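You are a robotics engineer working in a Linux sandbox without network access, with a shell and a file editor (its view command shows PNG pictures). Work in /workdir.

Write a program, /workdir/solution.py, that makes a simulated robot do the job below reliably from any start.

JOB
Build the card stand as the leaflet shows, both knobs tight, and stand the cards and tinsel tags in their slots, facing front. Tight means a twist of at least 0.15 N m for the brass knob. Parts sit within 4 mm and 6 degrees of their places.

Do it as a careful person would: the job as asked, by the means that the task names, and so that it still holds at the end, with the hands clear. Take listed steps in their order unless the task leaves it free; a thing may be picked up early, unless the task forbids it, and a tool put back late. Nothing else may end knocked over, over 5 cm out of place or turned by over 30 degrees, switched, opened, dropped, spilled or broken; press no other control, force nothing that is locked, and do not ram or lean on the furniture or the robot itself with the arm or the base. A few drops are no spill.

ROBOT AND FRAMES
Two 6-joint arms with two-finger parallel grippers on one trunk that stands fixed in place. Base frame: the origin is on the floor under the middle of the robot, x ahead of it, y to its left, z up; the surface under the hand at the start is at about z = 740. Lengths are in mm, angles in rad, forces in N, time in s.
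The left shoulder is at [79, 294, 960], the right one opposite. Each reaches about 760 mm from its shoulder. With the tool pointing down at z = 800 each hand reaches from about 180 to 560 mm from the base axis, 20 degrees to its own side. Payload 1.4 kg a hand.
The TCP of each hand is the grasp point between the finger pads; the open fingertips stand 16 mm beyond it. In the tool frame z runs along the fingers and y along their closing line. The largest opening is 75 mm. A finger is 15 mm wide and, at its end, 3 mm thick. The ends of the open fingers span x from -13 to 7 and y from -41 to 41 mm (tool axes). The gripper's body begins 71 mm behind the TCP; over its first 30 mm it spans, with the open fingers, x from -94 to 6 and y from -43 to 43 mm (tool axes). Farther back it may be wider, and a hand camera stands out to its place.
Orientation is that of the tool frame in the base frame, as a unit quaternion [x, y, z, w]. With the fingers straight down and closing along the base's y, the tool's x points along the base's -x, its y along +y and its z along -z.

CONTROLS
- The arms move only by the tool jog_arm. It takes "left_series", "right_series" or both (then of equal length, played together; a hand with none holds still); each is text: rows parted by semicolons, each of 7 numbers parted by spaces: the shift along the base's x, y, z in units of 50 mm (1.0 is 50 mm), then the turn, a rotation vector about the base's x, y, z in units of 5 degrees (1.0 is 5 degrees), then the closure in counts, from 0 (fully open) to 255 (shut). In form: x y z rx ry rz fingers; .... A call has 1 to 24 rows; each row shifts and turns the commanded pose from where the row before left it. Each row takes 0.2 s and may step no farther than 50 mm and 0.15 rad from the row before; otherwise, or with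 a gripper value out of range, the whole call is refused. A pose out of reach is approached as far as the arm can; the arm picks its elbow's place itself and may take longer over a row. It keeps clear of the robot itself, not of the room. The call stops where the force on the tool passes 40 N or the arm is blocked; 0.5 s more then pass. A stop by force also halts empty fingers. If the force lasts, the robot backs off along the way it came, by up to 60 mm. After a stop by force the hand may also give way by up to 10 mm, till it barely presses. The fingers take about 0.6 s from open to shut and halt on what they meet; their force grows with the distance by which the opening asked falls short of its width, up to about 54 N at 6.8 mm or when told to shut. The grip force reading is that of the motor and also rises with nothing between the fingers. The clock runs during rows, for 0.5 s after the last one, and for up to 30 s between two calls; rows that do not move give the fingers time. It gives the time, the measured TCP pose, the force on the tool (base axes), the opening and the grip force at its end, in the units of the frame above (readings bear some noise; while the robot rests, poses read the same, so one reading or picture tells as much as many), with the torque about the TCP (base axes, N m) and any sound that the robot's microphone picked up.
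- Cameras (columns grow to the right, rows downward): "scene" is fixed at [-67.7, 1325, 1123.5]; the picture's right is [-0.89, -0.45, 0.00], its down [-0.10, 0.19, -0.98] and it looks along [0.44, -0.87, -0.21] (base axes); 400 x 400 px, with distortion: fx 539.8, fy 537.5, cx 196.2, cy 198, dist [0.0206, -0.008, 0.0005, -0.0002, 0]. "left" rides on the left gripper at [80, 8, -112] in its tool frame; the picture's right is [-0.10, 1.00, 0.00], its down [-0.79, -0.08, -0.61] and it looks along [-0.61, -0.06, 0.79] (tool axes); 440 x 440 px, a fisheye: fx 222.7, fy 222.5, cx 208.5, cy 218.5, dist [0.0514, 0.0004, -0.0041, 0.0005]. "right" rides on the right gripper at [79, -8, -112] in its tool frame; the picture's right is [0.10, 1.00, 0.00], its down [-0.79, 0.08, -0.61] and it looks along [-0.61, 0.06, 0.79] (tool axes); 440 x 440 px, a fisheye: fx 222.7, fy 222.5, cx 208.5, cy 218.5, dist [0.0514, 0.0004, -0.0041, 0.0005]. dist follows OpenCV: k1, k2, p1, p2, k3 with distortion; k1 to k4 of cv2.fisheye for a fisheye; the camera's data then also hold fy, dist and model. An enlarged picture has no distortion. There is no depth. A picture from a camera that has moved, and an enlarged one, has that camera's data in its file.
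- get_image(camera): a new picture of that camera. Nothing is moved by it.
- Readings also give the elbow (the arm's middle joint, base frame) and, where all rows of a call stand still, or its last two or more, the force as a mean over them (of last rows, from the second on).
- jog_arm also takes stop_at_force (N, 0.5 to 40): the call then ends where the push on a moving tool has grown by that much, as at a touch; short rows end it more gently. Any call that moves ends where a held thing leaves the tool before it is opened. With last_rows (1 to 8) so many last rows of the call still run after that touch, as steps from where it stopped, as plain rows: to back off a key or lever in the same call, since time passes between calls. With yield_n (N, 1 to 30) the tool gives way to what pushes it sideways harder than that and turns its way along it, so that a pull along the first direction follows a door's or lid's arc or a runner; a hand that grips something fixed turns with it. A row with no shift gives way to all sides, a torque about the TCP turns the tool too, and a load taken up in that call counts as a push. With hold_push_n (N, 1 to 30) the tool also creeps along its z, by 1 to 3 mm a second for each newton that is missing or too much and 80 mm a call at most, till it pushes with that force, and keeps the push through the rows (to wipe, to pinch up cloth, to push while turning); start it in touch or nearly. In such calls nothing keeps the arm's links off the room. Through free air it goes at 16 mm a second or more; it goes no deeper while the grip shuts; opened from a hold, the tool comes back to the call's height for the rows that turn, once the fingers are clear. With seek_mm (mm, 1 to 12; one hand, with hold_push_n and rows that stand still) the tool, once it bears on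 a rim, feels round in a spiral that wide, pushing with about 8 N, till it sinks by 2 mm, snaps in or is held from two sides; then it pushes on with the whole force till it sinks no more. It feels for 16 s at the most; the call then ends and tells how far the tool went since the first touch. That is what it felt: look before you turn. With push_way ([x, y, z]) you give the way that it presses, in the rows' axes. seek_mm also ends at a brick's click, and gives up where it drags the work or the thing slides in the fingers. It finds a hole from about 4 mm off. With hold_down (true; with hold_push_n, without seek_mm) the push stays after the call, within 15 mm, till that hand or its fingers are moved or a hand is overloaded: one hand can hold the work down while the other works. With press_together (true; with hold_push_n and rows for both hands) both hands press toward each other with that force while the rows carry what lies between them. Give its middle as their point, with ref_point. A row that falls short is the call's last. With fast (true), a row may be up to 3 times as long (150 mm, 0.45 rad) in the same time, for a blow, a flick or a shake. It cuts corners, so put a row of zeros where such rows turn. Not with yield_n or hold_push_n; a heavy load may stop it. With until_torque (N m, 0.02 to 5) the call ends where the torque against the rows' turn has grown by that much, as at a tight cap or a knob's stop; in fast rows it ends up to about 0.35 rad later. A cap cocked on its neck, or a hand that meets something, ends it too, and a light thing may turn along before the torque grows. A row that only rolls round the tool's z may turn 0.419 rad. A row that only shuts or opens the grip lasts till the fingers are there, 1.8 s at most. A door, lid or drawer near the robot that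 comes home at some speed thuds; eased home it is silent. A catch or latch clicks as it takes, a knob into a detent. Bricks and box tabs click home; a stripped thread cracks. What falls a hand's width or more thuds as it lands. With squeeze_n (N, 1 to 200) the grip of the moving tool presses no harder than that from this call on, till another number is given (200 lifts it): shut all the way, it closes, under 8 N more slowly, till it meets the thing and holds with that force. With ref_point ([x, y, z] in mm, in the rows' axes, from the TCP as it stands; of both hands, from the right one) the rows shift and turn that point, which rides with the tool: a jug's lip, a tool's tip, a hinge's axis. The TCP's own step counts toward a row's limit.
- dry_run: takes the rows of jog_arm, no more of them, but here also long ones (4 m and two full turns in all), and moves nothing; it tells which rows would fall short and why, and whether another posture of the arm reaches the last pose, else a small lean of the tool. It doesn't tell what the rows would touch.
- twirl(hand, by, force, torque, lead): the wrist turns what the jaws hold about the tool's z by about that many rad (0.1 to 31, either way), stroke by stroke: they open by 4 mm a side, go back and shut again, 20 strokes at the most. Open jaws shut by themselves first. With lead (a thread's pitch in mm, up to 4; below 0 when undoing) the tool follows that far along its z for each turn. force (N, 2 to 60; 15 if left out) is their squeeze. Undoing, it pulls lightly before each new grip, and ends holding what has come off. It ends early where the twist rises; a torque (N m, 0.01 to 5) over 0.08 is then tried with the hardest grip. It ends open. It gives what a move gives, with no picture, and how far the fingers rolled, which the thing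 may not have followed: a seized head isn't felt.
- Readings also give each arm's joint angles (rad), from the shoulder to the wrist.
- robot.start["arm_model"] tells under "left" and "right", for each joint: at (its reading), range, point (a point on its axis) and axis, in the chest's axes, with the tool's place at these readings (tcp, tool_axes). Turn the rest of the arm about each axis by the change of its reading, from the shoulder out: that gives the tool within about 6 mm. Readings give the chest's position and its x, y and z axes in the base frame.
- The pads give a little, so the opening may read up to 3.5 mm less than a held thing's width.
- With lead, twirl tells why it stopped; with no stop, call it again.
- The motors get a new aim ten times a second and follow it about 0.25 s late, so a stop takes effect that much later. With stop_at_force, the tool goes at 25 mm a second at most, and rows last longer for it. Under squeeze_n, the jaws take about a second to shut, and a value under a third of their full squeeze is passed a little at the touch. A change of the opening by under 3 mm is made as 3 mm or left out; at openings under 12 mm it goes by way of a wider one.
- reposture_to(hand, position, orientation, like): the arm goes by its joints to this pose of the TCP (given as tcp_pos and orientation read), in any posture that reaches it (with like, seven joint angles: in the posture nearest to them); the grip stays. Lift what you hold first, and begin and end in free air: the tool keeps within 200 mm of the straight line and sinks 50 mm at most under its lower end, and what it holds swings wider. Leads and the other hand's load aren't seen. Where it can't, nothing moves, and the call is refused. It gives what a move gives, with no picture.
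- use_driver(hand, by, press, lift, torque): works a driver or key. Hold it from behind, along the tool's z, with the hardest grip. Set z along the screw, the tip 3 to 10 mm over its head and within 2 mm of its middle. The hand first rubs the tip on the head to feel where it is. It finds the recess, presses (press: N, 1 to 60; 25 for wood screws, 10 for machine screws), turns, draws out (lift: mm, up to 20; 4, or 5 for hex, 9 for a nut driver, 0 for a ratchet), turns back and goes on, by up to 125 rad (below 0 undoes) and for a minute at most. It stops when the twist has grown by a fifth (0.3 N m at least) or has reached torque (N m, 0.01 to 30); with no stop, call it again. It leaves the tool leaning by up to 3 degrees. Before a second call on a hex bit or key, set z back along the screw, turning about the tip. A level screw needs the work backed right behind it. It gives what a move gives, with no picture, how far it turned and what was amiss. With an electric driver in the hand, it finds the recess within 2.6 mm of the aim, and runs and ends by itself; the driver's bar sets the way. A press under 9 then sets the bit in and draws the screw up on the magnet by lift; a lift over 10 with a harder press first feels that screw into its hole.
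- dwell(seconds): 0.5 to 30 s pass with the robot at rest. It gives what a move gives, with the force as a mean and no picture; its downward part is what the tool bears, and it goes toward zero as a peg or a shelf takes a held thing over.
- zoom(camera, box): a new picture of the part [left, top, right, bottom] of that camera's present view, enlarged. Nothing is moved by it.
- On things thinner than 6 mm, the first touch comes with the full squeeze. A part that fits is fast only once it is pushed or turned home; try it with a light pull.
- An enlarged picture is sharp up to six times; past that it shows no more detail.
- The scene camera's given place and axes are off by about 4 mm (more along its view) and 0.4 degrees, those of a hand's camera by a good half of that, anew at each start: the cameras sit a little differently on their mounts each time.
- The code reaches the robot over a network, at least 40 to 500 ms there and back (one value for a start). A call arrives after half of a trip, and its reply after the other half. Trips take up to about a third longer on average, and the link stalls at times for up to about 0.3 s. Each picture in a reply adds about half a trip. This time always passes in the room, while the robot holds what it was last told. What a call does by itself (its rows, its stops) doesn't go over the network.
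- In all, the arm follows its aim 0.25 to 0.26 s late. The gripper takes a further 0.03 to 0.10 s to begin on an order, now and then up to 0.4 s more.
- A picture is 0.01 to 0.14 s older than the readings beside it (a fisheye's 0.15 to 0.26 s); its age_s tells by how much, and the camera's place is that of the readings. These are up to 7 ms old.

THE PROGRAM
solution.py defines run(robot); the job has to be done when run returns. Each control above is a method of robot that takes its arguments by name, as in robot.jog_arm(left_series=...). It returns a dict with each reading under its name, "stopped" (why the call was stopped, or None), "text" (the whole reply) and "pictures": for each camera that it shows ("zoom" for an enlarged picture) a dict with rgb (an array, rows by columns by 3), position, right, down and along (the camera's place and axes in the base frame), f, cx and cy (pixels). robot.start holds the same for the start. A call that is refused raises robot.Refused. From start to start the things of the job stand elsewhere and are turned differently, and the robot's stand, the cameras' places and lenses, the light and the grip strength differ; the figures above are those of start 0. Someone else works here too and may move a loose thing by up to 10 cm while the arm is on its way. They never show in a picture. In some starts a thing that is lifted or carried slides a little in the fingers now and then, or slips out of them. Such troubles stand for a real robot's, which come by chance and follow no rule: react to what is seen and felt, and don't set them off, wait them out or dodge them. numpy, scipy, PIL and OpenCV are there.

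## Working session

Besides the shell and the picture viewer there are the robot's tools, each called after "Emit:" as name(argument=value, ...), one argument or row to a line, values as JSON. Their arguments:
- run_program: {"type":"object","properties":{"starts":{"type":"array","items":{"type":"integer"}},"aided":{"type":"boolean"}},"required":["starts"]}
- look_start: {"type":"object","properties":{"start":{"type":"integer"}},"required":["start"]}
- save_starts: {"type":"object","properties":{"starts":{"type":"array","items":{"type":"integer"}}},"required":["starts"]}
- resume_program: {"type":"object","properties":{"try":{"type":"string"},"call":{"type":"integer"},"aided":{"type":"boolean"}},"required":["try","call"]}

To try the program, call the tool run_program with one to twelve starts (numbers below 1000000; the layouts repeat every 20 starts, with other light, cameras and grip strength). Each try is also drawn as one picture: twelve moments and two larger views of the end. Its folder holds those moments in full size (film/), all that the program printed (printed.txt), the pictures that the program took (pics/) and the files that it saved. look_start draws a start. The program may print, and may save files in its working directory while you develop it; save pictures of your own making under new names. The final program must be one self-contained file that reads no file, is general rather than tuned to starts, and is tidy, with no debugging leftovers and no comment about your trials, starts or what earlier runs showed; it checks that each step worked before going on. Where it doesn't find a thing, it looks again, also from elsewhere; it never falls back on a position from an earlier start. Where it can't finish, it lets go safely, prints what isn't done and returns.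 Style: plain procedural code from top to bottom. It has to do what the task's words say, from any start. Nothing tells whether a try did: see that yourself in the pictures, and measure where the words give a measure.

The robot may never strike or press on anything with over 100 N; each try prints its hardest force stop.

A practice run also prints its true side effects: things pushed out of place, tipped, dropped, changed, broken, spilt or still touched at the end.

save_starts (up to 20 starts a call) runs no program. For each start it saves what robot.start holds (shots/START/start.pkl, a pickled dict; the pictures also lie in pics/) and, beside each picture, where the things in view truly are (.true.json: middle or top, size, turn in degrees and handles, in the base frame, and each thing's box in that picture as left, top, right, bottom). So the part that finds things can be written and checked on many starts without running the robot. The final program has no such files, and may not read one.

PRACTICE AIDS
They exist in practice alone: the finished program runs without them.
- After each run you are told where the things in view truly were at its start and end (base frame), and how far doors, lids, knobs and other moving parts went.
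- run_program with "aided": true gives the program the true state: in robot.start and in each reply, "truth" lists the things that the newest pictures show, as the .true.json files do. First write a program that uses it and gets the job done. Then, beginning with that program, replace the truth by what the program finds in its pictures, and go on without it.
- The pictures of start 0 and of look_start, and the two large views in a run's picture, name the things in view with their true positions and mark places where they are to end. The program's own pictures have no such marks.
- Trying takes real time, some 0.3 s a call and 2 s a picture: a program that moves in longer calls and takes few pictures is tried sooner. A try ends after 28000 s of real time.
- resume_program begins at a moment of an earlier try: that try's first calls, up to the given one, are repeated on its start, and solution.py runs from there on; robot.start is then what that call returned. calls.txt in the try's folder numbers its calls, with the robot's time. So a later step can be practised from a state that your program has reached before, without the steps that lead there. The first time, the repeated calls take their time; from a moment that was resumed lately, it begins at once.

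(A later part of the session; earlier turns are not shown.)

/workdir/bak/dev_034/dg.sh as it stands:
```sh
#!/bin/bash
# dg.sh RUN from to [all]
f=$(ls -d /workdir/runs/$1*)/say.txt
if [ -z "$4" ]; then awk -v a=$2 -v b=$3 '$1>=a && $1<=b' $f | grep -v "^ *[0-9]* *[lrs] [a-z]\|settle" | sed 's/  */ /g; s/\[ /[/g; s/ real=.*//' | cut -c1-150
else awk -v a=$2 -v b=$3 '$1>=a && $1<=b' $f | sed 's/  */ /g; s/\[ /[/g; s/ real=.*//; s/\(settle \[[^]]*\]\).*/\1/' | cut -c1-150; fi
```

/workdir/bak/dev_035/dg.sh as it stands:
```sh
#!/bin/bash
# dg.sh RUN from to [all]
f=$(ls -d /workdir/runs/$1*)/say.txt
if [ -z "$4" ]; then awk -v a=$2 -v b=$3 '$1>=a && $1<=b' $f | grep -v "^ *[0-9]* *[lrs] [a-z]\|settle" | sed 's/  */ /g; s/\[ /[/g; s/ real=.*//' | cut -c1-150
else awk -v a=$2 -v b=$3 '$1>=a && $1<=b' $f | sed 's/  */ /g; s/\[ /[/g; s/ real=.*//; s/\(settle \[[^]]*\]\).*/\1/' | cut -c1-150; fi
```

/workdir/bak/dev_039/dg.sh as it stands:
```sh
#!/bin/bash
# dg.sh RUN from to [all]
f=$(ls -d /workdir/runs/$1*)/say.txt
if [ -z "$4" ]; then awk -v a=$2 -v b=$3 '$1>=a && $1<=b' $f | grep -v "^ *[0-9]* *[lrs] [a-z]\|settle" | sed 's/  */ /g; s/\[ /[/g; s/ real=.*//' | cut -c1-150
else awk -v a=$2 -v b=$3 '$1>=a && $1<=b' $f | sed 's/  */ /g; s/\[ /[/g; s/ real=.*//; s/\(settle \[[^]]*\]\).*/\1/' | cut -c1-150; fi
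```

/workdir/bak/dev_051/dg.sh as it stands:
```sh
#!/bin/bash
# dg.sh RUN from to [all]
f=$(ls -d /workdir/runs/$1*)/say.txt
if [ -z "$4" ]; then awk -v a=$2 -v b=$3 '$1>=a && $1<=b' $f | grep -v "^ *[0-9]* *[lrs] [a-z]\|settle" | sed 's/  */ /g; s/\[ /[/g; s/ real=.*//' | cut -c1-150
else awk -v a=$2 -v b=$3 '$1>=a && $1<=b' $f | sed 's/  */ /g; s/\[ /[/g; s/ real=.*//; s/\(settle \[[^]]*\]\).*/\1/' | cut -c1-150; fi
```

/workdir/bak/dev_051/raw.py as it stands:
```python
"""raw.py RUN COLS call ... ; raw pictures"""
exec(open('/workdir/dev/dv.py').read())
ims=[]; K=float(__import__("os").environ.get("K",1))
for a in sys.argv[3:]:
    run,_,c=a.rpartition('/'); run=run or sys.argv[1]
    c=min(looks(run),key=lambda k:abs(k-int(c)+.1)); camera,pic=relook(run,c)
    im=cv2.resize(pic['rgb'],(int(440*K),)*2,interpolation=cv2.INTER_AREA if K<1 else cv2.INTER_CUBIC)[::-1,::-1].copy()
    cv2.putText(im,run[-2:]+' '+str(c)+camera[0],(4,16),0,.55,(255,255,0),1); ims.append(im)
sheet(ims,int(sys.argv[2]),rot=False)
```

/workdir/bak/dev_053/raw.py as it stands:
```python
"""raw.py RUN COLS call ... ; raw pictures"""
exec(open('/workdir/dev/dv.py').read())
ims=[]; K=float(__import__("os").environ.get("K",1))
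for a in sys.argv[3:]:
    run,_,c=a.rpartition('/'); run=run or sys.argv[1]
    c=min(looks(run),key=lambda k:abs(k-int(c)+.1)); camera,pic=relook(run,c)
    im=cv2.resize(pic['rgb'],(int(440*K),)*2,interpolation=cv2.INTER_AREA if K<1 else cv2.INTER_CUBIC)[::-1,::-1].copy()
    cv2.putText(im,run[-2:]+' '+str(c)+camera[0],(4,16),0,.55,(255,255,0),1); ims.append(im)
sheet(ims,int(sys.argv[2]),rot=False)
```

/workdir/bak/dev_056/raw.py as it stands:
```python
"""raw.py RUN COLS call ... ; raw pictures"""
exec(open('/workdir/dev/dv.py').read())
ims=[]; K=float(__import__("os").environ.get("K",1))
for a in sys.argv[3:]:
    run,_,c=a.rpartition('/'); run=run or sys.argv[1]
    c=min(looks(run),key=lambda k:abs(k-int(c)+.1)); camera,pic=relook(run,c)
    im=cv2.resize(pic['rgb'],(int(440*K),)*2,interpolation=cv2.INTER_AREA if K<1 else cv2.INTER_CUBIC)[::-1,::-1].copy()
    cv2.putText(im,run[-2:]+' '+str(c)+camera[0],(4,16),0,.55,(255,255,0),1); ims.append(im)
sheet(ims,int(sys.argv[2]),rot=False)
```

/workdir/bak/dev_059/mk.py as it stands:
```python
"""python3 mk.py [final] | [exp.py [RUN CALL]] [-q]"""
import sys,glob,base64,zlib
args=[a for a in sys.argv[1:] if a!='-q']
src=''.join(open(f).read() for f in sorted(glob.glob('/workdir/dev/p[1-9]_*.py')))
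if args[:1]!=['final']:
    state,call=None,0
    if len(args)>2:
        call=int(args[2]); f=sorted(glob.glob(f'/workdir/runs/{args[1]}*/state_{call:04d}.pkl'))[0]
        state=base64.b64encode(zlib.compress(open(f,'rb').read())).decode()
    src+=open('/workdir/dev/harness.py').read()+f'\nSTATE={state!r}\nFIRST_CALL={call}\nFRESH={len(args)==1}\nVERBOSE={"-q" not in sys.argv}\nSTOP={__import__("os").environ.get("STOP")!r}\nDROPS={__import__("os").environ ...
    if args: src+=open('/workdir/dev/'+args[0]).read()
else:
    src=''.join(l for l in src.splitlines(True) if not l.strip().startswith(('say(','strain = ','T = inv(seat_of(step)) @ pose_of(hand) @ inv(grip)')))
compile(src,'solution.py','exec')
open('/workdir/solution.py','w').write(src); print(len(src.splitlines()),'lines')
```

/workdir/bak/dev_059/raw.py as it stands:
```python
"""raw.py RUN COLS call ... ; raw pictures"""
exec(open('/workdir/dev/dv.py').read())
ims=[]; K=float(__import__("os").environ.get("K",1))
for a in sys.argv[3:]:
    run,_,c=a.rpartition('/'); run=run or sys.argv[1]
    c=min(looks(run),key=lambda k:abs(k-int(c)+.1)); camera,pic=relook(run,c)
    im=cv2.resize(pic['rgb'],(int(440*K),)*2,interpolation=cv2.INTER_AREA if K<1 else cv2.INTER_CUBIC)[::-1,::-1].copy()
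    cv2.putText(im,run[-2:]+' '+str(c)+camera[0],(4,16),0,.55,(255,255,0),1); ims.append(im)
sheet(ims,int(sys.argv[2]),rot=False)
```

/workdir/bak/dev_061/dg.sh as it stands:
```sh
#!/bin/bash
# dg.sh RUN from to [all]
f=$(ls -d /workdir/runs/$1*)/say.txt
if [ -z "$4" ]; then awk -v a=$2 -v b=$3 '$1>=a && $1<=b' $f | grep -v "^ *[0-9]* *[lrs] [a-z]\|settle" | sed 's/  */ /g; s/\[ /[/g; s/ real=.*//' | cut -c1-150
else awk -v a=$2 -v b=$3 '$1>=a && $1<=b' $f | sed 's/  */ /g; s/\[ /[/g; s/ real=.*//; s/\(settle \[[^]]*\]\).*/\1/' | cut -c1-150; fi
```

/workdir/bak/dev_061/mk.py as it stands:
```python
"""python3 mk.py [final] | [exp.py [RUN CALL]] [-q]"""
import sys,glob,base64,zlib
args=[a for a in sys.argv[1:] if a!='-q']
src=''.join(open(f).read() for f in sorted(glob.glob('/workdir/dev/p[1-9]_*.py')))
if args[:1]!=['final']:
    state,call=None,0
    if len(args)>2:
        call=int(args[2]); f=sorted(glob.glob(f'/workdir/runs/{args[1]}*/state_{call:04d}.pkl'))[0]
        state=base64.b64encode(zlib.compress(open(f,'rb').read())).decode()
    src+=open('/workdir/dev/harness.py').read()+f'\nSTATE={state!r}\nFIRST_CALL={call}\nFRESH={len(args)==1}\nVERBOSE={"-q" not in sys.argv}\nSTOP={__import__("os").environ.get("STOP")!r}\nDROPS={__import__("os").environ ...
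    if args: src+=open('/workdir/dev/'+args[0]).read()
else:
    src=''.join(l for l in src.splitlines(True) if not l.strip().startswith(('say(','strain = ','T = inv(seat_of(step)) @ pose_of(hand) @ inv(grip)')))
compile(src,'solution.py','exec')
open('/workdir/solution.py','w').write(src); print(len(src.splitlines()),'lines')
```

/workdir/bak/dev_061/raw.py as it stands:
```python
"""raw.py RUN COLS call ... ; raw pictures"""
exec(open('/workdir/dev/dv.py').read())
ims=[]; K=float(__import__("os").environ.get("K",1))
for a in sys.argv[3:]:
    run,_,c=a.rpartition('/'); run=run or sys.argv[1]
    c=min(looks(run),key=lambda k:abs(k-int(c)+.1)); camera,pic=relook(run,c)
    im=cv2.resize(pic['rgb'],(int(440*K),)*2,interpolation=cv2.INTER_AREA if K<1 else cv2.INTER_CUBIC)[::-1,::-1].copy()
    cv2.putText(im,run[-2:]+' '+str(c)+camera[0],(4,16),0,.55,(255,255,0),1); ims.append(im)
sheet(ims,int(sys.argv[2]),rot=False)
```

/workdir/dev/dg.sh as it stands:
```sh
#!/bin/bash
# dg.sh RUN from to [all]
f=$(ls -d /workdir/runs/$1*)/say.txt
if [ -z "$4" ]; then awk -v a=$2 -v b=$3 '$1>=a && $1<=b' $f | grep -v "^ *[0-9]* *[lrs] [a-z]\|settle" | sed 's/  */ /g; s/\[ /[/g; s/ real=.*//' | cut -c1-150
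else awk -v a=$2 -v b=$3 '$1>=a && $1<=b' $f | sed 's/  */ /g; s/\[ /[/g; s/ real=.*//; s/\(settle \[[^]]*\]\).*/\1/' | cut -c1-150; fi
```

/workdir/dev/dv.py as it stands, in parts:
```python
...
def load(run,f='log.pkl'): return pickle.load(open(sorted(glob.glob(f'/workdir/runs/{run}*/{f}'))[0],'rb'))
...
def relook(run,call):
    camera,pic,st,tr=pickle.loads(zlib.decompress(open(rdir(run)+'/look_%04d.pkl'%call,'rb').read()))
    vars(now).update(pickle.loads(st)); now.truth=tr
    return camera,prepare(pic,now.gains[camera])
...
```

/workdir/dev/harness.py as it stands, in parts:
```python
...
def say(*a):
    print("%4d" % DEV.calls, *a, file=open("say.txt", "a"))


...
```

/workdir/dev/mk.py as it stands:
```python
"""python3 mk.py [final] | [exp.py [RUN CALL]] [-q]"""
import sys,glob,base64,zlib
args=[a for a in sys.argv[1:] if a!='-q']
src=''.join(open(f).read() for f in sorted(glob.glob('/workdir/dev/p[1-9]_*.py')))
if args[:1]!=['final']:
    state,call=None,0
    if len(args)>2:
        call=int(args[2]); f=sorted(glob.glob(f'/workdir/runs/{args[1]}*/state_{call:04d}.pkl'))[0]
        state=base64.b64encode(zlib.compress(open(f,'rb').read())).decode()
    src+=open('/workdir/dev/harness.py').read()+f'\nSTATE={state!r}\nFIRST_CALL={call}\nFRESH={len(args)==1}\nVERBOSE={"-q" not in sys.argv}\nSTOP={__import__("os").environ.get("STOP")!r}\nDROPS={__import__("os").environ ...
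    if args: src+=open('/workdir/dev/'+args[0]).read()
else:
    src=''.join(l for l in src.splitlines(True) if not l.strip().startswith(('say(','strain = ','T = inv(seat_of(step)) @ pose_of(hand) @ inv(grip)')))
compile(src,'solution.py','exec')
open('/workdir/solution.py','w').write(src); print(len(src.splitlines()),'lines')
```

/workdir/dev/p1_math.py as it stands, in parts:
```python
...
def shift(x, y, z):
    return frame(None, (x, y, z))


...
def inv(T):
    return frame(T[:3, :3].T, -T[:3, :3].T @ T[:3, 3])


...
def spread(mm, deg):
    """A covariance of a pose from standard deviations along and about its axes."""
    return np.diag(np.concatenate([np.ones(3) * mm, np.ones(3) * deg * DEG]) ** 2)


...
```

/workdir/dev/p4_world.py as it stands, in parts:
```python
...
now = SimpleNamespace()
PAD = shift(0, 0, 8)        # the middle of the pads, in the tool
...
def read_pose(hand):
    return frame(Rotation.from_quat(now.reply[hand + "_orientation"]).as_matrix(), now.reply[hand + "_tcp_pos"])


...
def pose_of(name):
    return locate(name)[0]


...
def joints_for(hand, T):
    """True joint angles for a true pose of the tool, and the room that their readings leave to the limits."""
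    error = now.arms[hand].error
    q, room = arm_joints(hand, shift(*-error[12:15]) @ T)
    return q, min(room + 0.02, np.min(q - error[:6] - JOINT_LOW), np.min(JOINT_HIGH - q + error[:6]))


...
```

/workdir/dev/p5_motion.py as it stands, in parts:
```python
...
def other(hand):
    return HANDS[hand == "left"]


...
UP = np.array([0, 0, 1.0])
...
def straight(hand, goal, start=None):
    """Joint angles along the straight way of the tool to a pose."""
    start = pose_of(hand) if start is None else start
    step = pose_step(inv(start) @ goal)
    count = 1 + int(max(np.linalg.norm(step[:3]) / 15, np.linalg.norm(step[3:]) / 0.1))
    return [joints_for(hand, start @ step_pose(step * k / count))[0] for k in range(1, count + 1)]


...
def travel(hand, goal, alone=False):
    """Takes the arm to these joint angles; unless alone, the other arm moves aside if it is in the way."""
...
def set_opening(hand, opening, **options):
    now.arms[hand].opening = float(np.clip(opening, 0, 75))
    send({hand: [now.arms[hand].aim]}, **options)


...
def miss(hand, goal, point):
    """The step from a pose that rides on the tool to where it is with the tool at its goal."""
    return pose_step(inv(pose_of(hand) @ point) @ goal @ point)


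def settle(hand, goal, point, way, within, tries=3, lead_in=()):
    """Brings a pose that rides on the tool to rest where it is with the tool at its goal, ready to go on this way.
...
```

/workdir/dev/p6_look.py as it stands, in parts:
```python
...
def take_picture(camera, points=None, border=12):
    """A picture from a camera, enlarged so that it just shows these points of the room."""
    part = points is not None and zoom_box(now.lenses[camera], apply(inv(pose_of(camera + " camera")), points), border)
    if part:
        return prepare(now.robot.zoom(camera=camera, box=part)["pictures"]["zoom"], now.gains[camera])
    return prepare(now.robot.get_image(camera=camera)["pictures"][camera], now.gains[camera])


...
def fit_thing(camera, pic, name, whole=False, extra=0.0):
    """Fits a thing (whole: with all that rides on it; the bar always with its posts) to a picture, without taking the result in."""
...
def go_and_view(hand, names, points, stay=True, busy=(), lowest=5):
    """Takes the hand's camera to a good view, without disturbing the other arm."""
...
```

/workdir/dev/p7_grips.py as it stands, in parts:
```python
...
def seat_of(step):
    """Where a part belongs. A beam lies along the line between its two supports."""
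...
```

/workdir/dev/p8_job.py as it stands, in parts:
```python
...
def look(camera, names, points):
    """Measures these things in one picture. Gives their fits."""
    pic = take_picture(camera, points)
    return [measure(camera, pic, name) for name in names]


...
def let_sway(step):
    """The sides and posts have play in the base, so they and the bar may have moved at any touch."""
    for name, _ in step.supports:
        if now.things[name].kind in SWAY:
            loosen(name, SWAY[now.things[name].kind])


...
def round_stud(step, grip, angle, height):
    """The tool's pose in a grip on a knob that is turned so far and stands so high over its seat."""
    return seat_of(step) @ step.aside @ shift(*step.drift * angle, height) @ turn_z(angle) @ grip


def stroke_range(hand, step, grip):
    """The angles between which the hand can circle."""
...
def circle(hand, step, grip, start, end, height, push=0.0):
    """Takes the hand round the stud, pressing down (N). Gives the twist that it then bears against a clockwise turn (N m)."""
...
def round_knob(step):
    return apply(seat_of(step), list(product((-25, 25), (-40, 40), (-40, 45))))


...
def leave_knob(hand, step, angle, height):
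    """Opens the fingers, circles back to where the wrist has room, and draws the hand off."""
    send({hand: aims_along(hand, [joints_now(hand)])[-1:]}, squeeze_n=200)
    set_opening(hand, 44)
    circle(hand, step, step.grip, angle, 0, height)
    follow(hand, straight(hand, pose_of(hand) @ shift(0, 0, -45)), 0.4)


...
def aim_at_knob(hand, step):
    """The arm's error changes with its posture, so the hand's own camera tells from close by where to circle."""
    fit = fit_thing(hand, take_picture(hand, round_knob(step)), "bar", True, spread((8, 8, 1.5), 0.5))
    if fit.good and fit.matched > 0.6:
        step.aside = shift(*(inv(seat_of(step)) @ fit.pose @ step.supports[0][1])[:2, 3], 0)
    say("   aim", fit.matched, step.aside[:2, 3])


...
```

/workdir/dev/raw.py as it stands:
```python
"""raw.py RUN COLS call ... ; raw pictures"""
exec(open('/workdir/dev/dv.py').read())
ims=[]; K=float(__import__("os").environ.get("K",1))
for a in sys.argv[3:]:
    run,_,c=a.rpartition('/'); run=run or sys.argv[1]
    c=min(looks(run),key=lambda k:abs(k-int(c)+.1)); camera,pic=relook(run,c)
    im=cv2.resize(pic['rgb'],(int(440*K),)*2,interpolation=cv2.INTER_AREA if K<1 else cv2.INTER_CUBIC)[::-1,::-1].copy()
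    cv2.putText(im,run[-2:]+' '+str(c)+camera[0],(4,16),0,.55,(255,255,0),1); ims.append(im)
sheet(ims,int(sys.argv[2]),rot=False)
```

```bash
cd /workdir/dev; cat x8.py; sed -n 1,200p harness.py | cut -c1-170; grep -n "def fit_thing" -A48 p6_look.py; ls /workdir/runs/058_start132/state_* | sed 's/.*state_//' | tr '\n' ' '
```

```text
def experiment():
    step = now.steps["red rail"]
    step.stray = 0
    recheck = come_over("left", step)
    for k, y in enumerate((0, 0, 2.5, -2.5, 4, -4, 0, 2.5, -2.5)):
        step.aside = shift(0, y, 0)
        say("TRY", y)
        down = lay_in("left", step, recheck)
        lower("left", step, end_heights(step).min(), step.depth + 12, 12, (2, 2), period=4)
        loosen(step.name, play_of(step.name) / 4)
        let_sway(step)
    print(try_to(do_step, "red rail", step))


# ================================================================ development harness
import pickle, base64, zlib, time, traceback
np.set_printoptions(precision=1, suppress=True, linewidth=170)
DEV = SimpleNamespace(calls=0, pics=0, shot=0, truth=None, log=[], t0=time.time())
TRUE_NAMES = {"stand base": "base", "stepped side": "side", "top bar": "bar", "tinsel tag": "tag"}


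class Spy:
    def __init__(self, robot):
        self.robot, self.start, self.Refused = robot, robot.start, robot.Refused

    def __getattr__(self, name):
        def call(**kw):
            r = getattr(self.robot, name)(**kw)
            DEV.calls += 1
            DEV.pics += name in ("zoom", "get_image")
            if r.get("truth") and name in ("zoom", "get_image"):
                DEV.truth = r["truth"]
            if r.get("stopped"):
                say("STOPPED", r["stopped"])
            DEV.log.append((DEV.calls, name, kw, {k: v for k, v in r.items() if k != "pictures"}))
            return r
        return call


def say(*a):
    print("%4d" % DEV.calls, *a, file=open("say.txt", "a"))


def pretty(step):
    return "[%5.1f %5.1f %5.1f |%5.1f %5.1f %5.1f]" % tuple(step / [1, 1, 1, DEG, DEG, DEG])


def freeze():
    d = {k: v for k, v in vars(now).items() if k not in ("robot", "lenses")}
    d["reply"] = {k: v for k, v in now.reply.items() if k not in ("pictures", "truth")}
    d["lenses"] = {c: dict({k: v for k, v in l.items() if k not in ("rgb", "image")}, image=np.zeros((l["image"].shape[0], 1))) for c, l in now.lenses.items()}
    return pickle.dumps(d)


def checkpoint(label):
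    open("state_%04d.pkl" % DEV.calls, "wb").write(freeze())
    say("==", label, "t=%.0f real=%.0f pics=%d" % (now.reply["time_s"], time.time() - DEV.t0, DEV.pics), "cpu=%.0f" % time.process_time())


_measure, _take_picture = measure, take_picture


def take_picture(camera, *a, **k):
    pic = _take_picture(camera, *a, **k)
    pic["call"] = DEV.calls
    open("look_%04d.pkl" % DEV.calls, "wb").write(zlib.compress(pickle.dumps((camera, {k: v for k, v in pic.items() if k != "image"}, freeze(), DEV.truth)), 1))
    return pic


def measure(camera, pic, name, *a, **k):
    fit = _measure(camera, pic, name, *a, **k)
    if VERBOSE or not fit.good:
        say("   %s %-11s m%.2f w%4.1f c%.2f %s %s" % (camera[0], name, fit.matched, fit.weight, fit.colour, pretty(fit.step), "" if fit.good else "BAD"))
    return fit


def traced(name, show=lambda *a: ""):
    inner = globals()[name]

    def outer(*a, **k):
        if name in CHECKPOINTS:
            checkpoint(name + " " + str(show(*a)))
        else:
            say(" ", name, show(*a))
        return inner(*a, **k)
    globals()[name] = outer


CHECKPOINTS = ("do_step", "insert", "tighten")
traced("tighten", lambda s: s.name)
traced("do_step", lambda s, *a: s.name)
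traced("insert", lambda h, s, *a: h + " " + s.name)
traced("refind", lambda n: n)
traced("slide", lambda n, g, w, s, goals, *a: "%s %s" % (n, [T[:2, 3] for T in goals]))
traced("hand_over", lambda h, *a: h)
traced("close_on", lambda h, n, g, *a: "%s %s pad %s z %s" % (h, n, (g.pose @ PAD)[:3, 3], g.pose[:3, 2].round(2)))
traced("set_down", lambda h, *a: h)
_run, _pick_up = run, pick_up


def pick_up(name, places):
    if name == STOP:
        raise KeyboardInterrupt
    hand = _pick_up(name, places)
    if name in DEV.drops:
        DEV.drops.remove(name)
        way = DEV.rng.uniform((-10, -40, 30), (35, 40, 90))
        path = find_path(hand, joints_for(hand, shift(*way) @ pose_of(hand))[0])
        if path is not None:
            follow(hand, path[1:])
        set_opening(hand, now.arms[hand].width + 8)
        set_opening(hand, 0)
        say("DROPPED", name, way)
        raise Trouble("dropped for practice")
    return hand


def run(robot):
    spy = Spy(robot)
    DEV.rng = np.random.default_rng(int(abs(sum(robot.start["left_tcp_pos"] + robot.start["right_tcp_pos"])) * 10))
    DEV.drops = [str(DEV.rng.choice(group)) for group in DROPS]
    try:
        if STATE:
            vars(now).update(pickle.loads(zlib.decompress(base64.b64decode(STATE))))
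            now.robot, DEV.calls = spy, FIRST_CALL
            experiment()
        elif FRESH:
            begin(spy)
            experiment()
        else:
            _run(spy)
    except KeyboardInterrupt:
        print("STOP reached")
    except Exception:
        say(traceback.format_exc())
        print(traceback.format_exc()[-120:])
    checkpoint("end")
    pickle.dump(DEV.log, open("log.pkl", "wb"))
46:def fit_thing(camera, pic, name, whole=False, extra=0.0):
47-    """Fits a thing (whole: with all that rides on it; the bar always with its posts) to a picture, without taking the result in."""
48-    names, scene, up = view_from(pose_of(camera + " camera"))
49-    group = [names.index(n) for n in riders(name) if whole or n == name or name == "bar" and now.things[n].kind == "post"]
50-    _, slope, cov = relation(name, camera + " camera")
51-    step, information, matched, weight = fit_model(pic, scene, group, up, cov + extra)
52-    index = group[0]
53-    scene[index] = scene[index][0], scene[index][1] @ step_pose(step)
54-    expected, seen = seen_colours(pic, scene, index, up)
55-    colour = colour_match(seen, expected).mean() if len(seen) > 8 else 0.5
56-    return SimpleNamespace(name=name, slope=slope, cov=cov + extra, step=step, pose=pose_of(name) @ step_pose(step),
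57-                           information=information, matched=matched, weight=weight, colour=colour, whole=whole and len(group) > 1,
58-                           merit=weight * (matched - 0.5) * colour,
59-                           good=matched > 0.45 and weight > 2 and colour > (0.1 if is_card(name) else 0.2))
60-
61-
62-def tempered(information, name, whole=False):
63-    """What is left of a fit's information when the errors of the models are allowed for.
64-    Pictures tell little of how a slim thing is turned about its own axis."""
65-    floor = spread(1.0, 0.4) if whole else spread(0.15, (0.08, 0.08, 30 if now.things[name].kind in ("post", "knob") else 0.08))
66-    return np.linalg.solve(2 * np.eye(6) + information @ floor, information)
67-
68-
69-def take_in(fit):
70-    prior, raw = fit.cov + spread(0.02, 0.01), fit.information + spread(1e-4, 1e-2)
71-    correct(fit.slope, fit.step + np.linalg.solve(raw, np.linalg.solve(prior, fit.step)), tempered(raw, fit.name, fit.whole))
72-
73-
74-def best_guess(camera, pic, name, guesses, beat=0.0, axis=None):
75-    """Fits a thing from each of these (parent, pose, covariance), and keeps the best fit if it is good enough,
76-    and if the picture shows where the thing lies along this axis."""
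77-    thing = now.things[name]
78-    best = beat, None, thing.parent, thing.pose, now.cov.copy()
79-    room = fixtures(riders(name) + ["rack"], now.furniture[:1 if name in HOLDERS else 4])      # the rack has slots
80-    for guess in guesses:
81-        put(name, *guess)
82-        fit = fit_thing(camera, pic, name, whole=True)
83-        own_share = guess[2] @ np.linalg.solve(fit.cov, fit.step)
84-        inside = gap(blocks_of([(MODELS[thing.kind], pose_of(name) @ step_pose(own_share))]), room) < -9
85-        shown = axis is None or np.linalg.solve(np.eye(6) + fit.cov @ fit.information, fit.cov)[axis, axis] < fit.cov[axis, axis] / 3
86-        if fit.good and fit.merit > best[0] and shown and not inside:
87-            best = fit.merit, fit, thing.parent, thing.pose, now.cov.copy()
88-    _, fit, thing.parent, thing.pose, now.cov = best
89-    if fit:
90-        now.cov[thing.at, thing.at] *= 3
91-        take_in(fit)
92-    return fit
93-
94-
0036.pkl 0052.pkl 0074.pkl 0081.pkl 0099.pkl 0107.pkl 0152.pkl 0163.pkl 0183.pkl 0192.pkl 0210.pkl 0229.pkl 0253.pkl 0269.pkl 0293.pkl 0294.pkl 0295.pkl 0314.pkl 0346.pkl 0391.pkl 0547.pkl 0591.pkl 0612.pkl 0721.pkl 0778.pkl 0798.pkl 0824.pkl 0845.pkl 0868.pkl 0887.pkl 0908.pkl 0927.pkl 
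```

```bash
cd /workdir/dev; cat > x8.py <<'EOF'
def probe(hand, step, grip, angle):
    pic = take_picture(hand, round_knob(step))
    h = (inv(seat_of(step)) @ pose_of(hand) @ inv(grip))[:3, 3]
    fit = fit_thing(hand, pic, "bar", True, spread((8, 8, 1.5), 0.5))
    s = (inv(seat_of(step)) @ fit.pose @ step.supports[0][1])[:3, 3]
    fit2 = fit_thing(hand, pic, "bar", True, spread((10, 10, 4), 1.5))
    s2 = (inv(seat_of(step)) @ fit2.pose @ step.supports[0][1])[:3, 3]
    knob = fit_thing(hand, pic, step.name, False, spread((8, 8, 4), 2))
    k = (inv(seat_of(step)) @ knob.pose)[:3, 3]
    say("PROBE", angle, "h", h, "bar", s, "m%.2f" % fit.matched, "bar2", s2, "m%.2f" % fit2.matched, "knob", k, "m%.2f w%.0f" % (knob.matched, knob.weight))
    return (h - k)[:2]


def experiment():
    step = now.steps["knob 1"]
    name, hand, grip, step.sink = step.name, step.hand, step.grip, 0
    step.drift = np.zeros(2)
    first, last = stroke_range(hand, step, grip)
    say("range", first, last, grip[:3, 2])
    now.arms[hand].opening = 44
    travel(hand, joints_for(hand, round_stud(step, grip, 0, 1) @ shift(0, 0, -45))[0])
    busy = [round_stud(step, grip, angle, 1) @ shift(0, 0, -back) for angle in np.linspace(first, last, 3) for back in (0, 45)]
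    let_sway(step)
    go_and_view(other(hand), [name, "bar"], round_knob(step), busy=busy)
    for camera in (other(hand), hand):
        look(camera, ["bar", name], round_knob(step))
    settle(hand, round_stud(step, grip, 0, 1), PAD, grip[:3, 2], (2, 2, 2), 3, straight(hand, round_stud(step, grip, 0, 1)))
    probe(hand, step, grip, 0)
    aim_at_knob(hand, step)
    angle = 0
    for k in range(3):
        set_opening(hand, 50)
        circle(hand, step, grip, angle, first, 1)
        goal = round_stud(step, grip, first, 1)
        if np.linalg.norm(miss(hand, goal, PAD)[:3]) > 2.5:
            settle(hand, goal, PAD, -UP, (2, 2, 2), 3)
        probe(hand, step, grip, first)
        if k == 0:
            circle(hand, step, grip, first, last / 2, 1)
            probe(hand, step, grip, last / 2)
        circle(hand, step, grip, first if k else last / 2, last, 1)
        e = probe(hand, step, grip, last)
        angle = last
        step.drift -= e / last
        say("drift", step.drift * last)
    for k in range(3):
        set_opening(hand, 42)
        circle(hand, step, grip, angle, first, 1)
        goal = round_stud(step, grip, first, 1)
        if np.linalg.norm(miss(hand, goal, PAD)[:3]) > 2.5:
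            settle(hand, goal, PAD, -UP, (2, 2, 2), 3)
        set_opening(hand, 0, squeeze_n=15)
        circle(hand, step, grip, first, last, 1, 1.5)
        probe(hand, step, grip, last)
    leave_knob(hand, step, angle, 1)
EOF
grep -n "drift" p7_grips.py; python3 mk.py x8.py 063_start172 520
```

```text
264:                           push=np.zeros(3), hand=None, drift=np.zeros(2))
2689 lines
```

Emit:
resume_program(
  try="063_start172",
  call=520,
)

```text
start 172: the program ran to its end; ended at 1198 s after 50 calls; force stops 0; side effects: none; picture: runs/064_start172/film.png
truly, at the start (base frame, mm): stand base middle [484.0, 24.0, 768.0], turned -87.0 degrees; stepped side middle [304.0, -377.0, 804.0], turned -92.0 degrees; stepped side middle [384.0, -380.0, 804.0], turned -92.0 degrees; red rail middle [428.0, 299.0, 770.0], turned 0.0 degrees; green rail middle [462.0, 474.0, 763.0], turned -147.0 degrees; blue rail middle [428.0, 247.0, 770.0], turned 0.0 degrees; post middle [287.0, 50.0, 753.0], turned 78.0 degrees; post middle [330.0, 41.0, 753.0], turned 78.0 degrees; top bar middle [428.0, 351.0, 767.0], turned 0.0 degrees; tinsel tag middle [328.0, -255.0, 795.0], turned -92.0 degrees; tinsel tag middle [371.0, -256.0, 795.0], turned -92.0 degrees; tinsel tag middle [457.0, -259.0, 795.0], turned -92.0 degrees; tinsel tag middle [543.0, -262.0, 795.0], turned -92.0 degrees; tinsel tag middle [285.0, -253.0, 795.0], turned -92.0 degrees; tinsel tag middle [414.0, -258.0, 795.0], turned -92.0 degrees; tinsel tag middle [500.0, -260.0, 795.0], turned -92.0 degrees
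truly, at the end (base frame, mm): stand base middle [472.0, -4.0, 768.0], turned -88.0 degrees; stepped side middle [449.0, 113.0, 806.0], turned 2.0 degrees; stepped side middle [458.0, -122.0, 806.0], turned 2.0 degrees; red rail middle [413.0, -6.0, 787.0], turned -88.0 degrees; green rail middle [453.0, -4.0, 825.0], turned 92.0 degrees; blue rail middle [494.0, -3.0, 863.0], turned -88.0 degrees; post middle [532.0, 147.0, 865.0], turned -90.0 degrees; post middle [544.0, -149.0, 865.0], turned 2.0 degrees; top bar middle [537.0, -1.0, 946.0], turned -88.0 degrees; tinsel tag middle [328.0, -255.0, 795.0], turned -92.0 degrees; tinsel tag middle [371.0, -256.0, 795.0], turned -92.0 degrees; tinsel tag middle [457.0, -259.0, 795.0], turned -92.0 degrees; tinsel tag middle [543.0, -262.0, 795.0], turned -92.0 degrees; tinsel tag middle [285.0, -253.0, 795.0], turned -92.0 degrees; tinsel tag middle [414.0, -258.0, 795.0], turned -92.0 degrees; tinsel tag middle [500.0, -260.0, 795.0], turned -92.0 degrees
```

```bash
cd /workdir/dev; ./dg.sh 064_start172 0 2000 all | cut -c1-170; grep PROBE /workdir/runs/064_start172/say.txt | sed 's/  */ /g; s/\[ /[/g' | cut -c1-200 >/dev/null
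```

```text
 520 range 25 -90 [0.3 0.4 -0.9]
 522 l bar m0.81 w55.2 c0.89 [0.9 -6.0 -0.4 | -0.5 0.3 -0.1] 
 522 l knob 1 m0.97 w14.1 c0.81 [-1.3 2.1 1.8 | -2.8 -1.0 0.0] 
 523 r bar m0.86 w48.1 c0.84 [0.7 1.8 1.3 | 0.3 0.2 -0.1] 
 523 r knob 1 m0.98 w18.2 c0.59 [-0.4 -1.6 -0.2 | 0.3 0.4 -0.2] 
 524 settle [1.6 -0.2 3.4 | -0.2 0.5 0.2]
 525 settle [1.5 -0.1 0.8 | -0.1 0.3 0.1]
 526 PROBE 0 h [0.5 0.8 2.5] bar [-1.1 4.6 -0.8] m0.72 bar2 [-1. 4.7 -0.9] m0.71 knob [-2. 3.8 6.4] m0.95 w18
 527 aim 0.7399143122642563 [-0.9 4.7]
 529 circle 25 [4.2 0.1 5.4] ang 23.9 j6 -0.05 -0.01 50.0 
 530 settle [-1.5 0.2 -2.3 | 0.3 -0.4 -0.1]
 531 settle [1.0 -0.1 0.5 | 0.0 -0.0 -0.1]
 532 PROBE 25 h [-0.9 5.4 2. ] bar [9.2 -8.7 2.6] m0.77 bar2 [9. -9.5 3. ] m0.78 knob [7.8 -10.6 10.4] m0.89 w18
 533 circle -45 [-0.5 5.4 1.7] ang -44.4 j6 0.04 0.07 50.0 
 534 PROBE -45.0 h [-0.5 5.4 1.7] bar [-1.8 2.2 0.6] m0.71 bar2 [-1.1 2.2 0.7] m0.81 knob [-3.8 1.5 8.3] m1.00 w20
 535 circle -90 [1.8 6.6 7. ] ang -89.4 j6 0.05 0.01 50.0 
 536 PROBE -90 h [1.8 6.6 7. ] bar [6.8 -8.1 0.1] m0.70 bar2 [6.3 -7.8 0.5] m0.77 knob [3.8 -7.4 8.3] m1.00 w21
 536 drift [2. -14.]
 538 circle 25 [2.6 4.7 6.1] ang 24.2 j6 -0.06 -0.02 50.0 
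 539 settle [-0.6 0.5 0.1 | -0.1 -0.0 0.0]
 540 PROBE 25 h [-1.1 7.9 0.8] bar [8. -7.6 2.4] m0.81 bar2 [8. -7.9 2.5] m0.80 knob [6.7 -9.4 10.1] m0.91 w18
 541 circle -90 [3.8 -6.2 6.3] ang -89.5 j6 0.03 0.03 50.0 
 542 PROBE -90 h [3.8 -6.2 6.3] bar [6.5 -6.3 0.1] m0.73 bar2 [6. -6.2 0.6] m0.84 knob [3.7 -5.5 8.3] m0.98 w18
 542 drift [1.8 -13.3]
 544 circle 25 [3.5 4.3 6.2] ang 24.2 j6 -0.04 -0.04 50.0 
 545 settle [-0.3 -1.0 -1.2 | 0.0 -0.0 -0.2]
 546 PROBE 25 h [-2.3 8.9 -0.2] bar [7.7 -7.3 2.5] m0.81 bar2 [7.6 -7.4 2.6] m0.80 knob [6.4 -9.5 10.4] m0.90 w21
 547 circle -90 [4.3 -6.3 7.6] ang -89.6 j6 0.05 0.05 50.0 
 548 PROBE -90 h [4.3 -6.3 7.6] bar [6. -5.4 0.4] m0.76 bar2 [5.6 -5.3 0.9] m0.81 knob [3.4 -4.8 8.5] m0.93 w18
 548 drift [0.9 -11.7]
 550 circle 25 [3.8 4.1 6.8] ang 24.3 j6 -0.03 -0.03 42.0 
 551 settle [1.3 1.1 1.2 | -0.3 0.0 0.3]
 553 circle -90 [9.1 -12.7 3.5] ang -90.5 j6 0.05 0.06 23.2 
 554 PROBE -90 h [9.1 -12.7 3.5] bar [2.1 -4.3 -0.7] m0.68 bar2 [1.8 -4.2 -0.5] m0.70 knob [-2.3 -2.6 8.1] m0.94 w20
 556 circle 25 [2.7 5.6 6. ] ang 24.5 j6 -0.03 -0.02 42.3 
 557 settle [0.4 0.3 0.4 | -0.1 0.0 0.2]
 559 circle -90 [9.4 -13.1 1.5] ang -90.7 j6 0.05 0.06 23.0 
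 560 PROBE -90 h [9.4 -13.1 1.5] bar [1.2 -4.2 -1.4] m0.67 bar2 [1. -4.1 -1.3] m0.69 knob [-2.8 -2.6 7.6] m0.96 w18
 562 circle 25 [3.3 4.7 5.8] ang 24.3 j6 -0.05 -0.07 42.0 
 563 settle [0.3 -0.6 -0.2 | 0.0 0.1 0.1]
 565 circle -90 [10. -13.7 1.9] ang -90.7 j6 0.04 0.09 23.0 
 566 PROBE -90 h [10. -13.7 1.9] bar [1.6 -4.5 -1.1] m0.69 bar2 [1.6 -4.4 -1.1] m0.69 knob [-2.9 -2.5 8. ] m0.89 w18
 569 circle 0 [2.8 3.3 6.4] ang -0.7 j6 -0.05 -0.08 44.4 
 570 == end t=1198
```

```bash
cd /workdir/dev; sed -n '/def arm_chain/,/def joints_for/p' p1_math.py | head -70; grep -n "def arm_truth" -A26 p4_world.py; grep -n "def arm_moved" -A12 p4_world.py; python3 - <<'EOF'
import pickle,numpy as np
np.set_printoptions(precision=3,suppress=True,linewidth=170)
L=pickle.load(open('/workdir/runs/064_start172/log.pkl','rb'))
for c,n,kw,r in L:
    if c in (526,529,532,534,536,540,542,546,548,554): print(c,n,np.array(r['right_joint angles']),r['right_contact_force'],r['right_tcp_pos'])
EOF
```

```text
def arm_chain(hand, q):
    """The tool's pose, and a point on each joint's axis and that axis."""
    s = SIDE[hand]
    steps = [((60, 300 * s, 960), (0, 0, -s), q[0]),
             ((SHOULDER_OUT, 0, 0), (0, 1, 0), q[1]),
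             ((0, 0, UPPER_ARM), (0, 1, 0), q[2]),
             ((-FOREARM[1], 0, FOREARM[0]), (0, 1, 0), q[3]),
             ((0, 0, WRIST_LINK), (-s, 0, 0), q[4] - np.pi / 2),
             ((0, 0, 0), (0, 0, -s), q[5])]
    R, p, points, axes = np.eye(3), np.zeros(3), [], []
    for offset, axis, angle in steps:
        p = p + R @ offset
        points.append(p)
        axes.append(R @ axis)
        R = R @ rot_of(np.multiply(axis, angle))
    return frame(R, p + R @ (TCP_ASIDE, 0, TCP_BACK)), np.array(points), np.array(axes)


def arm_pose(hand, q):
    return arm_chain(hand, q)[0]


def arm_jacobian(hand, q):
    """The tool's step in its own axes for a turn of each joint."""
    T, points, axes = arm_chain(hand, q)
    return np.vstack([(np.cross(axes, T[:3, 3] - points) @ T[:3, :3]).T, (axes @ T[:3, :3]).T])


def arm_joints(hand, T):
    """Joint angles (elbow up) for a pose of the tool, and the room to the nearest limit in rad."""
    s = SIDE[hand]
    wrist = apply(T, (-TCP_ASIDE, 0, -TCP_BACK)) - (60, 300 * s, 960)
    head = np.arctan2(wrist[1], wrist[0])
    R = rot_of((0, 0, -head)) @ T[:3, :3]
    pitch = np.arctan2(R[0, 2], R[2, 2])
    swing = np.arcsin(np.clip(R[1, 2], -1, 1))
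    roll = np.arctan2(R[1, 0], R[1, 1])
    out = np.hypot(wrist[0], wrist[1]) - SHOULDER_OUT - WRIST_LINK * np.sin(pitch)
    up = wrist[2] - WRIST_LINK * np.cos(pitch)
    fore, far = np.hypot(*FOREARM), np.hypot(out, up)
    bend = np.arccos(np.clip((far ** 2 - UPPER_ARM ** 2 - fore ** 2) / (2 * UPPER_ARM * fore), -1, 0.988))      # never quite straight
    lift = np.arctan2(out, up) - np.arctan2(fore * np.sin(bend), UPPER_ARM + fore * np.cos(bend))
    elbow = bend + np.arctan2(FOREARM[1], FOREARM[0])
    nod = (pitch - lift - elbow + np.pi) % (2 * np.pi) - np.pi
    q = np.array([-s * head, lift, elbow, nod, np.pi / 2 + s * swing, -s * roll])
    room = min(np.min(q - JOINT_LOW), np.min(JOINT_HIGH - q), (UPPER_ARM + fore - far) / 100)
    return q, room


def tool_pose(pos, yaw=0.0, pitch=0.0, toward=0.0):
    """The tool turned by yaw from pointing down, then its fingers swung by pitch toward a heading."""
    return shift(*pos) @ turn_z(toward) @ turn_y(-pitch) @ turn_z(yaw - toward) @ turn_y(180)
46:def arm_truth(hand, q):
47-    """Where the tool truly is at these readings, and its step for each of the arm's errors."""
48-    error = now.arms[hand].error
49-    T, points, axes = arm_chain(hand, q)
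50-    middles = [points[0], (points[1] + points[2]) / 2, (points[2] + points[3]) / 2, (points[3] + points[4]) / 2,
51-               points[4], apply(T, (-44, 0, -115))]
52-    mass = np.array([0, 1.4, 1.0, 0.45, 0.4, 0.7])
53-    torque = np.array([np.cross(mass[j:] @ (middles[j:] - points[j]), (0, 0, -0.00981)) @ axes[j] for j in range(6)])
54-    q = q + error[:6] + error[6:12] * torque
55-    T, J = arm_pose(hand, q), arm_jacobian(hand, q)
56-    forearm = turn_z(-SIDE[hand] * q[0] / DEG) @ turn_y((q[1] + q[2]) / DEG)
57-    slope = np.hstack([J, J * torque, adjoint(inv(T) @ shift(*points[0])), adjoint(inv(T) @ forearm)[:, :3], np.eye(6)])
58-    return T @ step_pose(slope[:, 12:] @ error[12:]), slope
59-
60-
61-def locate(name):
62-    """The pose of a thing or hand, and its step for each entry of the filter's state."""
63-    slope = np.zeros((6, len(now.cov)))
64-    if name is None:
65-        return np.eye(4), slope
66-    if name in HANDS:
67-        q = read_joints(name)
68-        T, slope[:, now.arms[name].at] = arm_truth(name, q)
69-        return T @ inv(arm_pose(name, q)) @ read_pose(name), slope
70-    thing = now.things[name]
71-    T, slope = locate(thing.parent)
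72-    slope = adjoint(inv(thing.pose)) @ slope
136:def arm_moved(hand, turned):
137-    """The part of the arm's error that no model explains drifts as the joints turn."""
138-    arm = now.arms[hand]
139-    keep, rest = np.exp(-turned / 0.5), slice(arm.at.stop - 6, arm.at.stop)
140-    arm.error[-6:] *= keep
141-    now.cov[rest] *= keep
142-    now.cov[:, rest] *= keep
143-    now.cov[rest, rest] += np.diag(ARM_SPREAD[-6:] ** 2) * (1 - keep ** 2) + spread(0.25, 0.05) * (turned > 0)
144-
145-
146-def doubt_arms(part):
147-    """Gives back this part of the first doubt about the arms, in case that a wrong fit has misled the filter."""
148-    for arm in now.arms.values():Traceback (most recent call last):
  File "<stdin>", line 5, in <module>
KeyError: 'right_joint angles'
```

```bash
cd /workdir/dev; K=0.9 python3 raw.py 064_start172 3 526 532 534 536 540 554
```

```text
(no output)
```

View /workdir/pics/a.png

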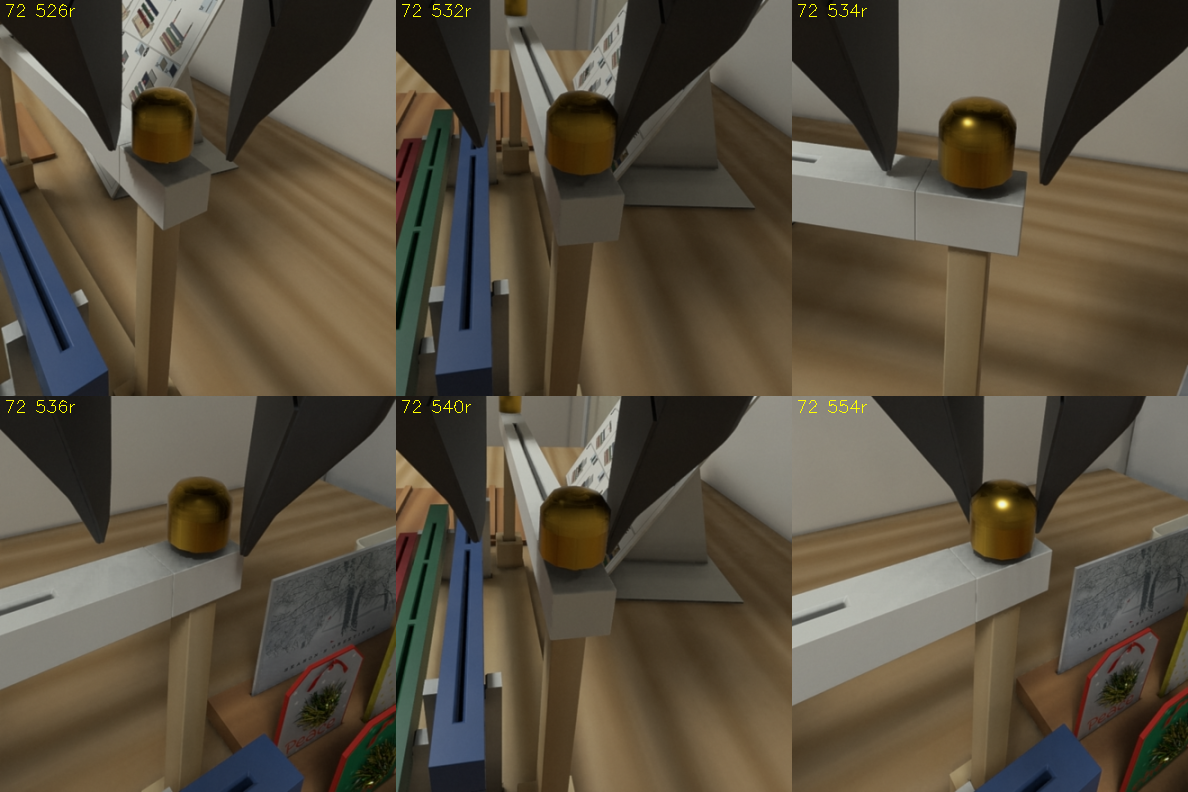

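```bash
cd /workdir/dev; grep -n "def read_joints" -A4 p4_world.py; python3 - <<'EOF'
import pickle,numpy as np
np.set_printoptions(precision=3,suppress=True,linewidth=170)
L=pickle.load(open('/workdir/runs/064_start172/log.pkl','rb'))
k=[k for k in L[0][3] if 'right' in k and 'joint' in k][0]
for c,n,kw,r in L:
    if c in (524,526,529,532,534,536,540,542,546,548,554): print(c,n,np.array(r[k]),r['right_contact_force'],r['right_tcp_pos'])
EOF
cat > _t.py <<'EOF'
exec(open('/workdir/dev/dv.py').read())
for c in (523,526,532,534,536,540):
    camera,pic=relook('064_start172',c)
    e=now.arms['right'].error
    print(c,np.round(e[:6]*1000,0),np.round(e[6:12]*1000,1),np.round(e[-6:],2), np.round((pose_of('right')-read_pose('right'))[:3,3],1))
EOF
python3 _t.py 064_start172
```

```text
28:def read_joints(hand):
29-    return np.array(now.reply[hand + "_joint angles"])[[0, 1, 3, 4, 5, 6]]
30-
31-
32-def begin(robot):
524 jog_arm [ 0.25   0.602  0.     1.061  0.955  1.253 -0.637] [2.7, -0.3, 3.0] [546.0, -148.2, 989.3]
523 [-17.  -8.   3.  92.   4.  45.] [ 0.   1.   0.1  6.7  7.1 -0. ] [ 0. -0.  0.  0.  0.  0.] [-12.7 -13.9  -9.6]
526 [-17.  -8.   3.  93.   4.  45.] [ 0.   1.  -0.   6.8  6.9 -0. ] [ 0.22  0.04  0.1   0.    0.   -0.  ] [-12.2 -14.7  -9.9]
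532 [-17.  -8.   3.  93.   4.  45.] [ 0.   1.  -0.   6.8  6.9 -0. ] [ 0.01  0.    0.    0.    0.   -0.  ] [-12.8 -15.2  -7.1]
534 [-17.  -8.   3.  93.   4.  45.] [ 0.   1.  -0.   6.8  6.9 -0. ] [ 0.  0.  0.  0.  0. -0.] [-10.1 -15.6 -10.7]
536 [-17.  -8.   3.  93.   4.  45.] [ 0.   1.  -0.   6.8  6.9 -0. ] [ 0.  0.  0.  0.  0. -0.] [ -8.4 -17.4  -7.2]
540 [-17.  -8.   3.  93.   4.  45.] [ 0.   1.  -0.   6.8  6.9 -0. ] [ 0.  0.  0.  0.  0. -0.] [-12.7 -15.3  -7.2]Traceback (most recent call last):
  File "<stdin>", line 6, in <module>
KeyError: 'right_joint angles'
```

```bash
cd /workdir/dev; python3 - <<'EOF'
import pickle,numpy as np
np.set_printoptions(precision=3,suppress=True,linewidth=170)
L=pickle.load(open('/workdir/runs/064_start172/log.pkl','rb'))
k='right_joint angles'
for c,n,kw,r in L:
    if k in r and c in (524,525,529,530,531,533,535,538,539,541,545,547,553): print(c,n,np.array(r[k])[[0,1,3,4,5,6]],r['right_contact_force'],r['right_tcp_pos'])
EOF
grep -n "ARM_SPREAD" p4_world.py | head -3; grep -n "^ARM_SPREAD" -A4 p4_world.py
```

```text
524 jog_arm [ 0.25   0.602  1.061  0.955  1.253 -0.637] [2.7, -0.3, 3.0] [546.0, -148.2, 989.3]
525 jog_arm [ 0.251  0.611  1.056  0.956  1.257 -0.634] [0.5, -0.4, 1.5] [546.7, -147.3, 986.9]
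529 jog_arm [ 0.222  0.798  0.71   1.278  1.11  -1.093] [-6.2, -0.8, -1.7] [553.3, -148.8, 987.4]
530 jog_arm [ 0.232  0.81   0.712  1.293  1.108 -1.101] [8.5, 1.6, 2.1] [548.7, -144.3, 979.8]
531 jog_arm [ 0.232  0.801  0.716  1.29   1.105 -1.098] [3.6, -0.7, 0.2] [548.5, -143.5, 983.6]
533 jog_arm [0.346 0.543 1.175 0.822 1.667 0.141] [-2.7, -1.6, -1.0] [541.1, -137.5, 987.0]
535 jog_arm [0.414 0.763 0.768 1.23  2.011 0.962] [-4.5, -3.8, -1.6] [542.8, -129.8, 988.7]
538 jog_arm [ 0.234  0.784  0.733  1.262  1.115 -1.084] [-6.4, -1.7, -3.7] [551.4, -144.0, 988.3]
539 jog_arm [ 0.239  0.794  0.735  1.272  1.108 -1.093] [6.9, 1.2, 2.7] [548.0, -140.8, 982.5]
541 jog_arm [0.387 0.744 0.805 1.204 2.005 0.934] [-8.0, -3.4, -3.8] [545.5, -142.9, 988.1]
545 jog_arm [ 0.241  0.792  0.74   1.269  1.107 -1.091] [5.7, 0.5, 1.8] [546.9, -139.8, 981.5]
547 jog_arm [0.387 0.744 0.799 1.208 2.005 0.932] [-2.4, -1.8, -2.2] [546.0, -143.1, 989.4]
553 jog_arm [0.377 0.759 0.791 1.203 2.023 0.935] [3.3, -1.9, 0.1] [550.9, -149.1, 985.2]
8:ARM_SPREAD = np.concatenate([DEG * np.array([0.8, 0.6, 0.6, 2, 2, 2]),               # joint offsets
39:        now.arms[hand] = SimpleNamespace(error=np.zeros(len(ARM_SPREAD)), at=add_state(np.diag(ARM_SPREAD ** 2)),
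143:    now.cov[rest, rest] += np.diag(ARM_SPREAD[-6:] ** 2) * (1 - keep ** 2) + spread(0.25, 0.05) * (turned > 0)
8:ARM_SPREAD = np.concatenate([DEG * np.array([0.8, 0.6, 0.6, 2, 2, 2]),               # joint offsets
9-                             DEG * np.array([0.01, 0.06, 0.06, 0.3, 0.3, 0.3]),      # give for each N m
10-                             [5, 5, 5], [0.3 * DEG] * 3, [2, 2, 2],                  # shoulder, forearm
11-                             [0.6] * 3, [0.15 * DEG] * 3])                           # the rest; changes with posture
12-
```

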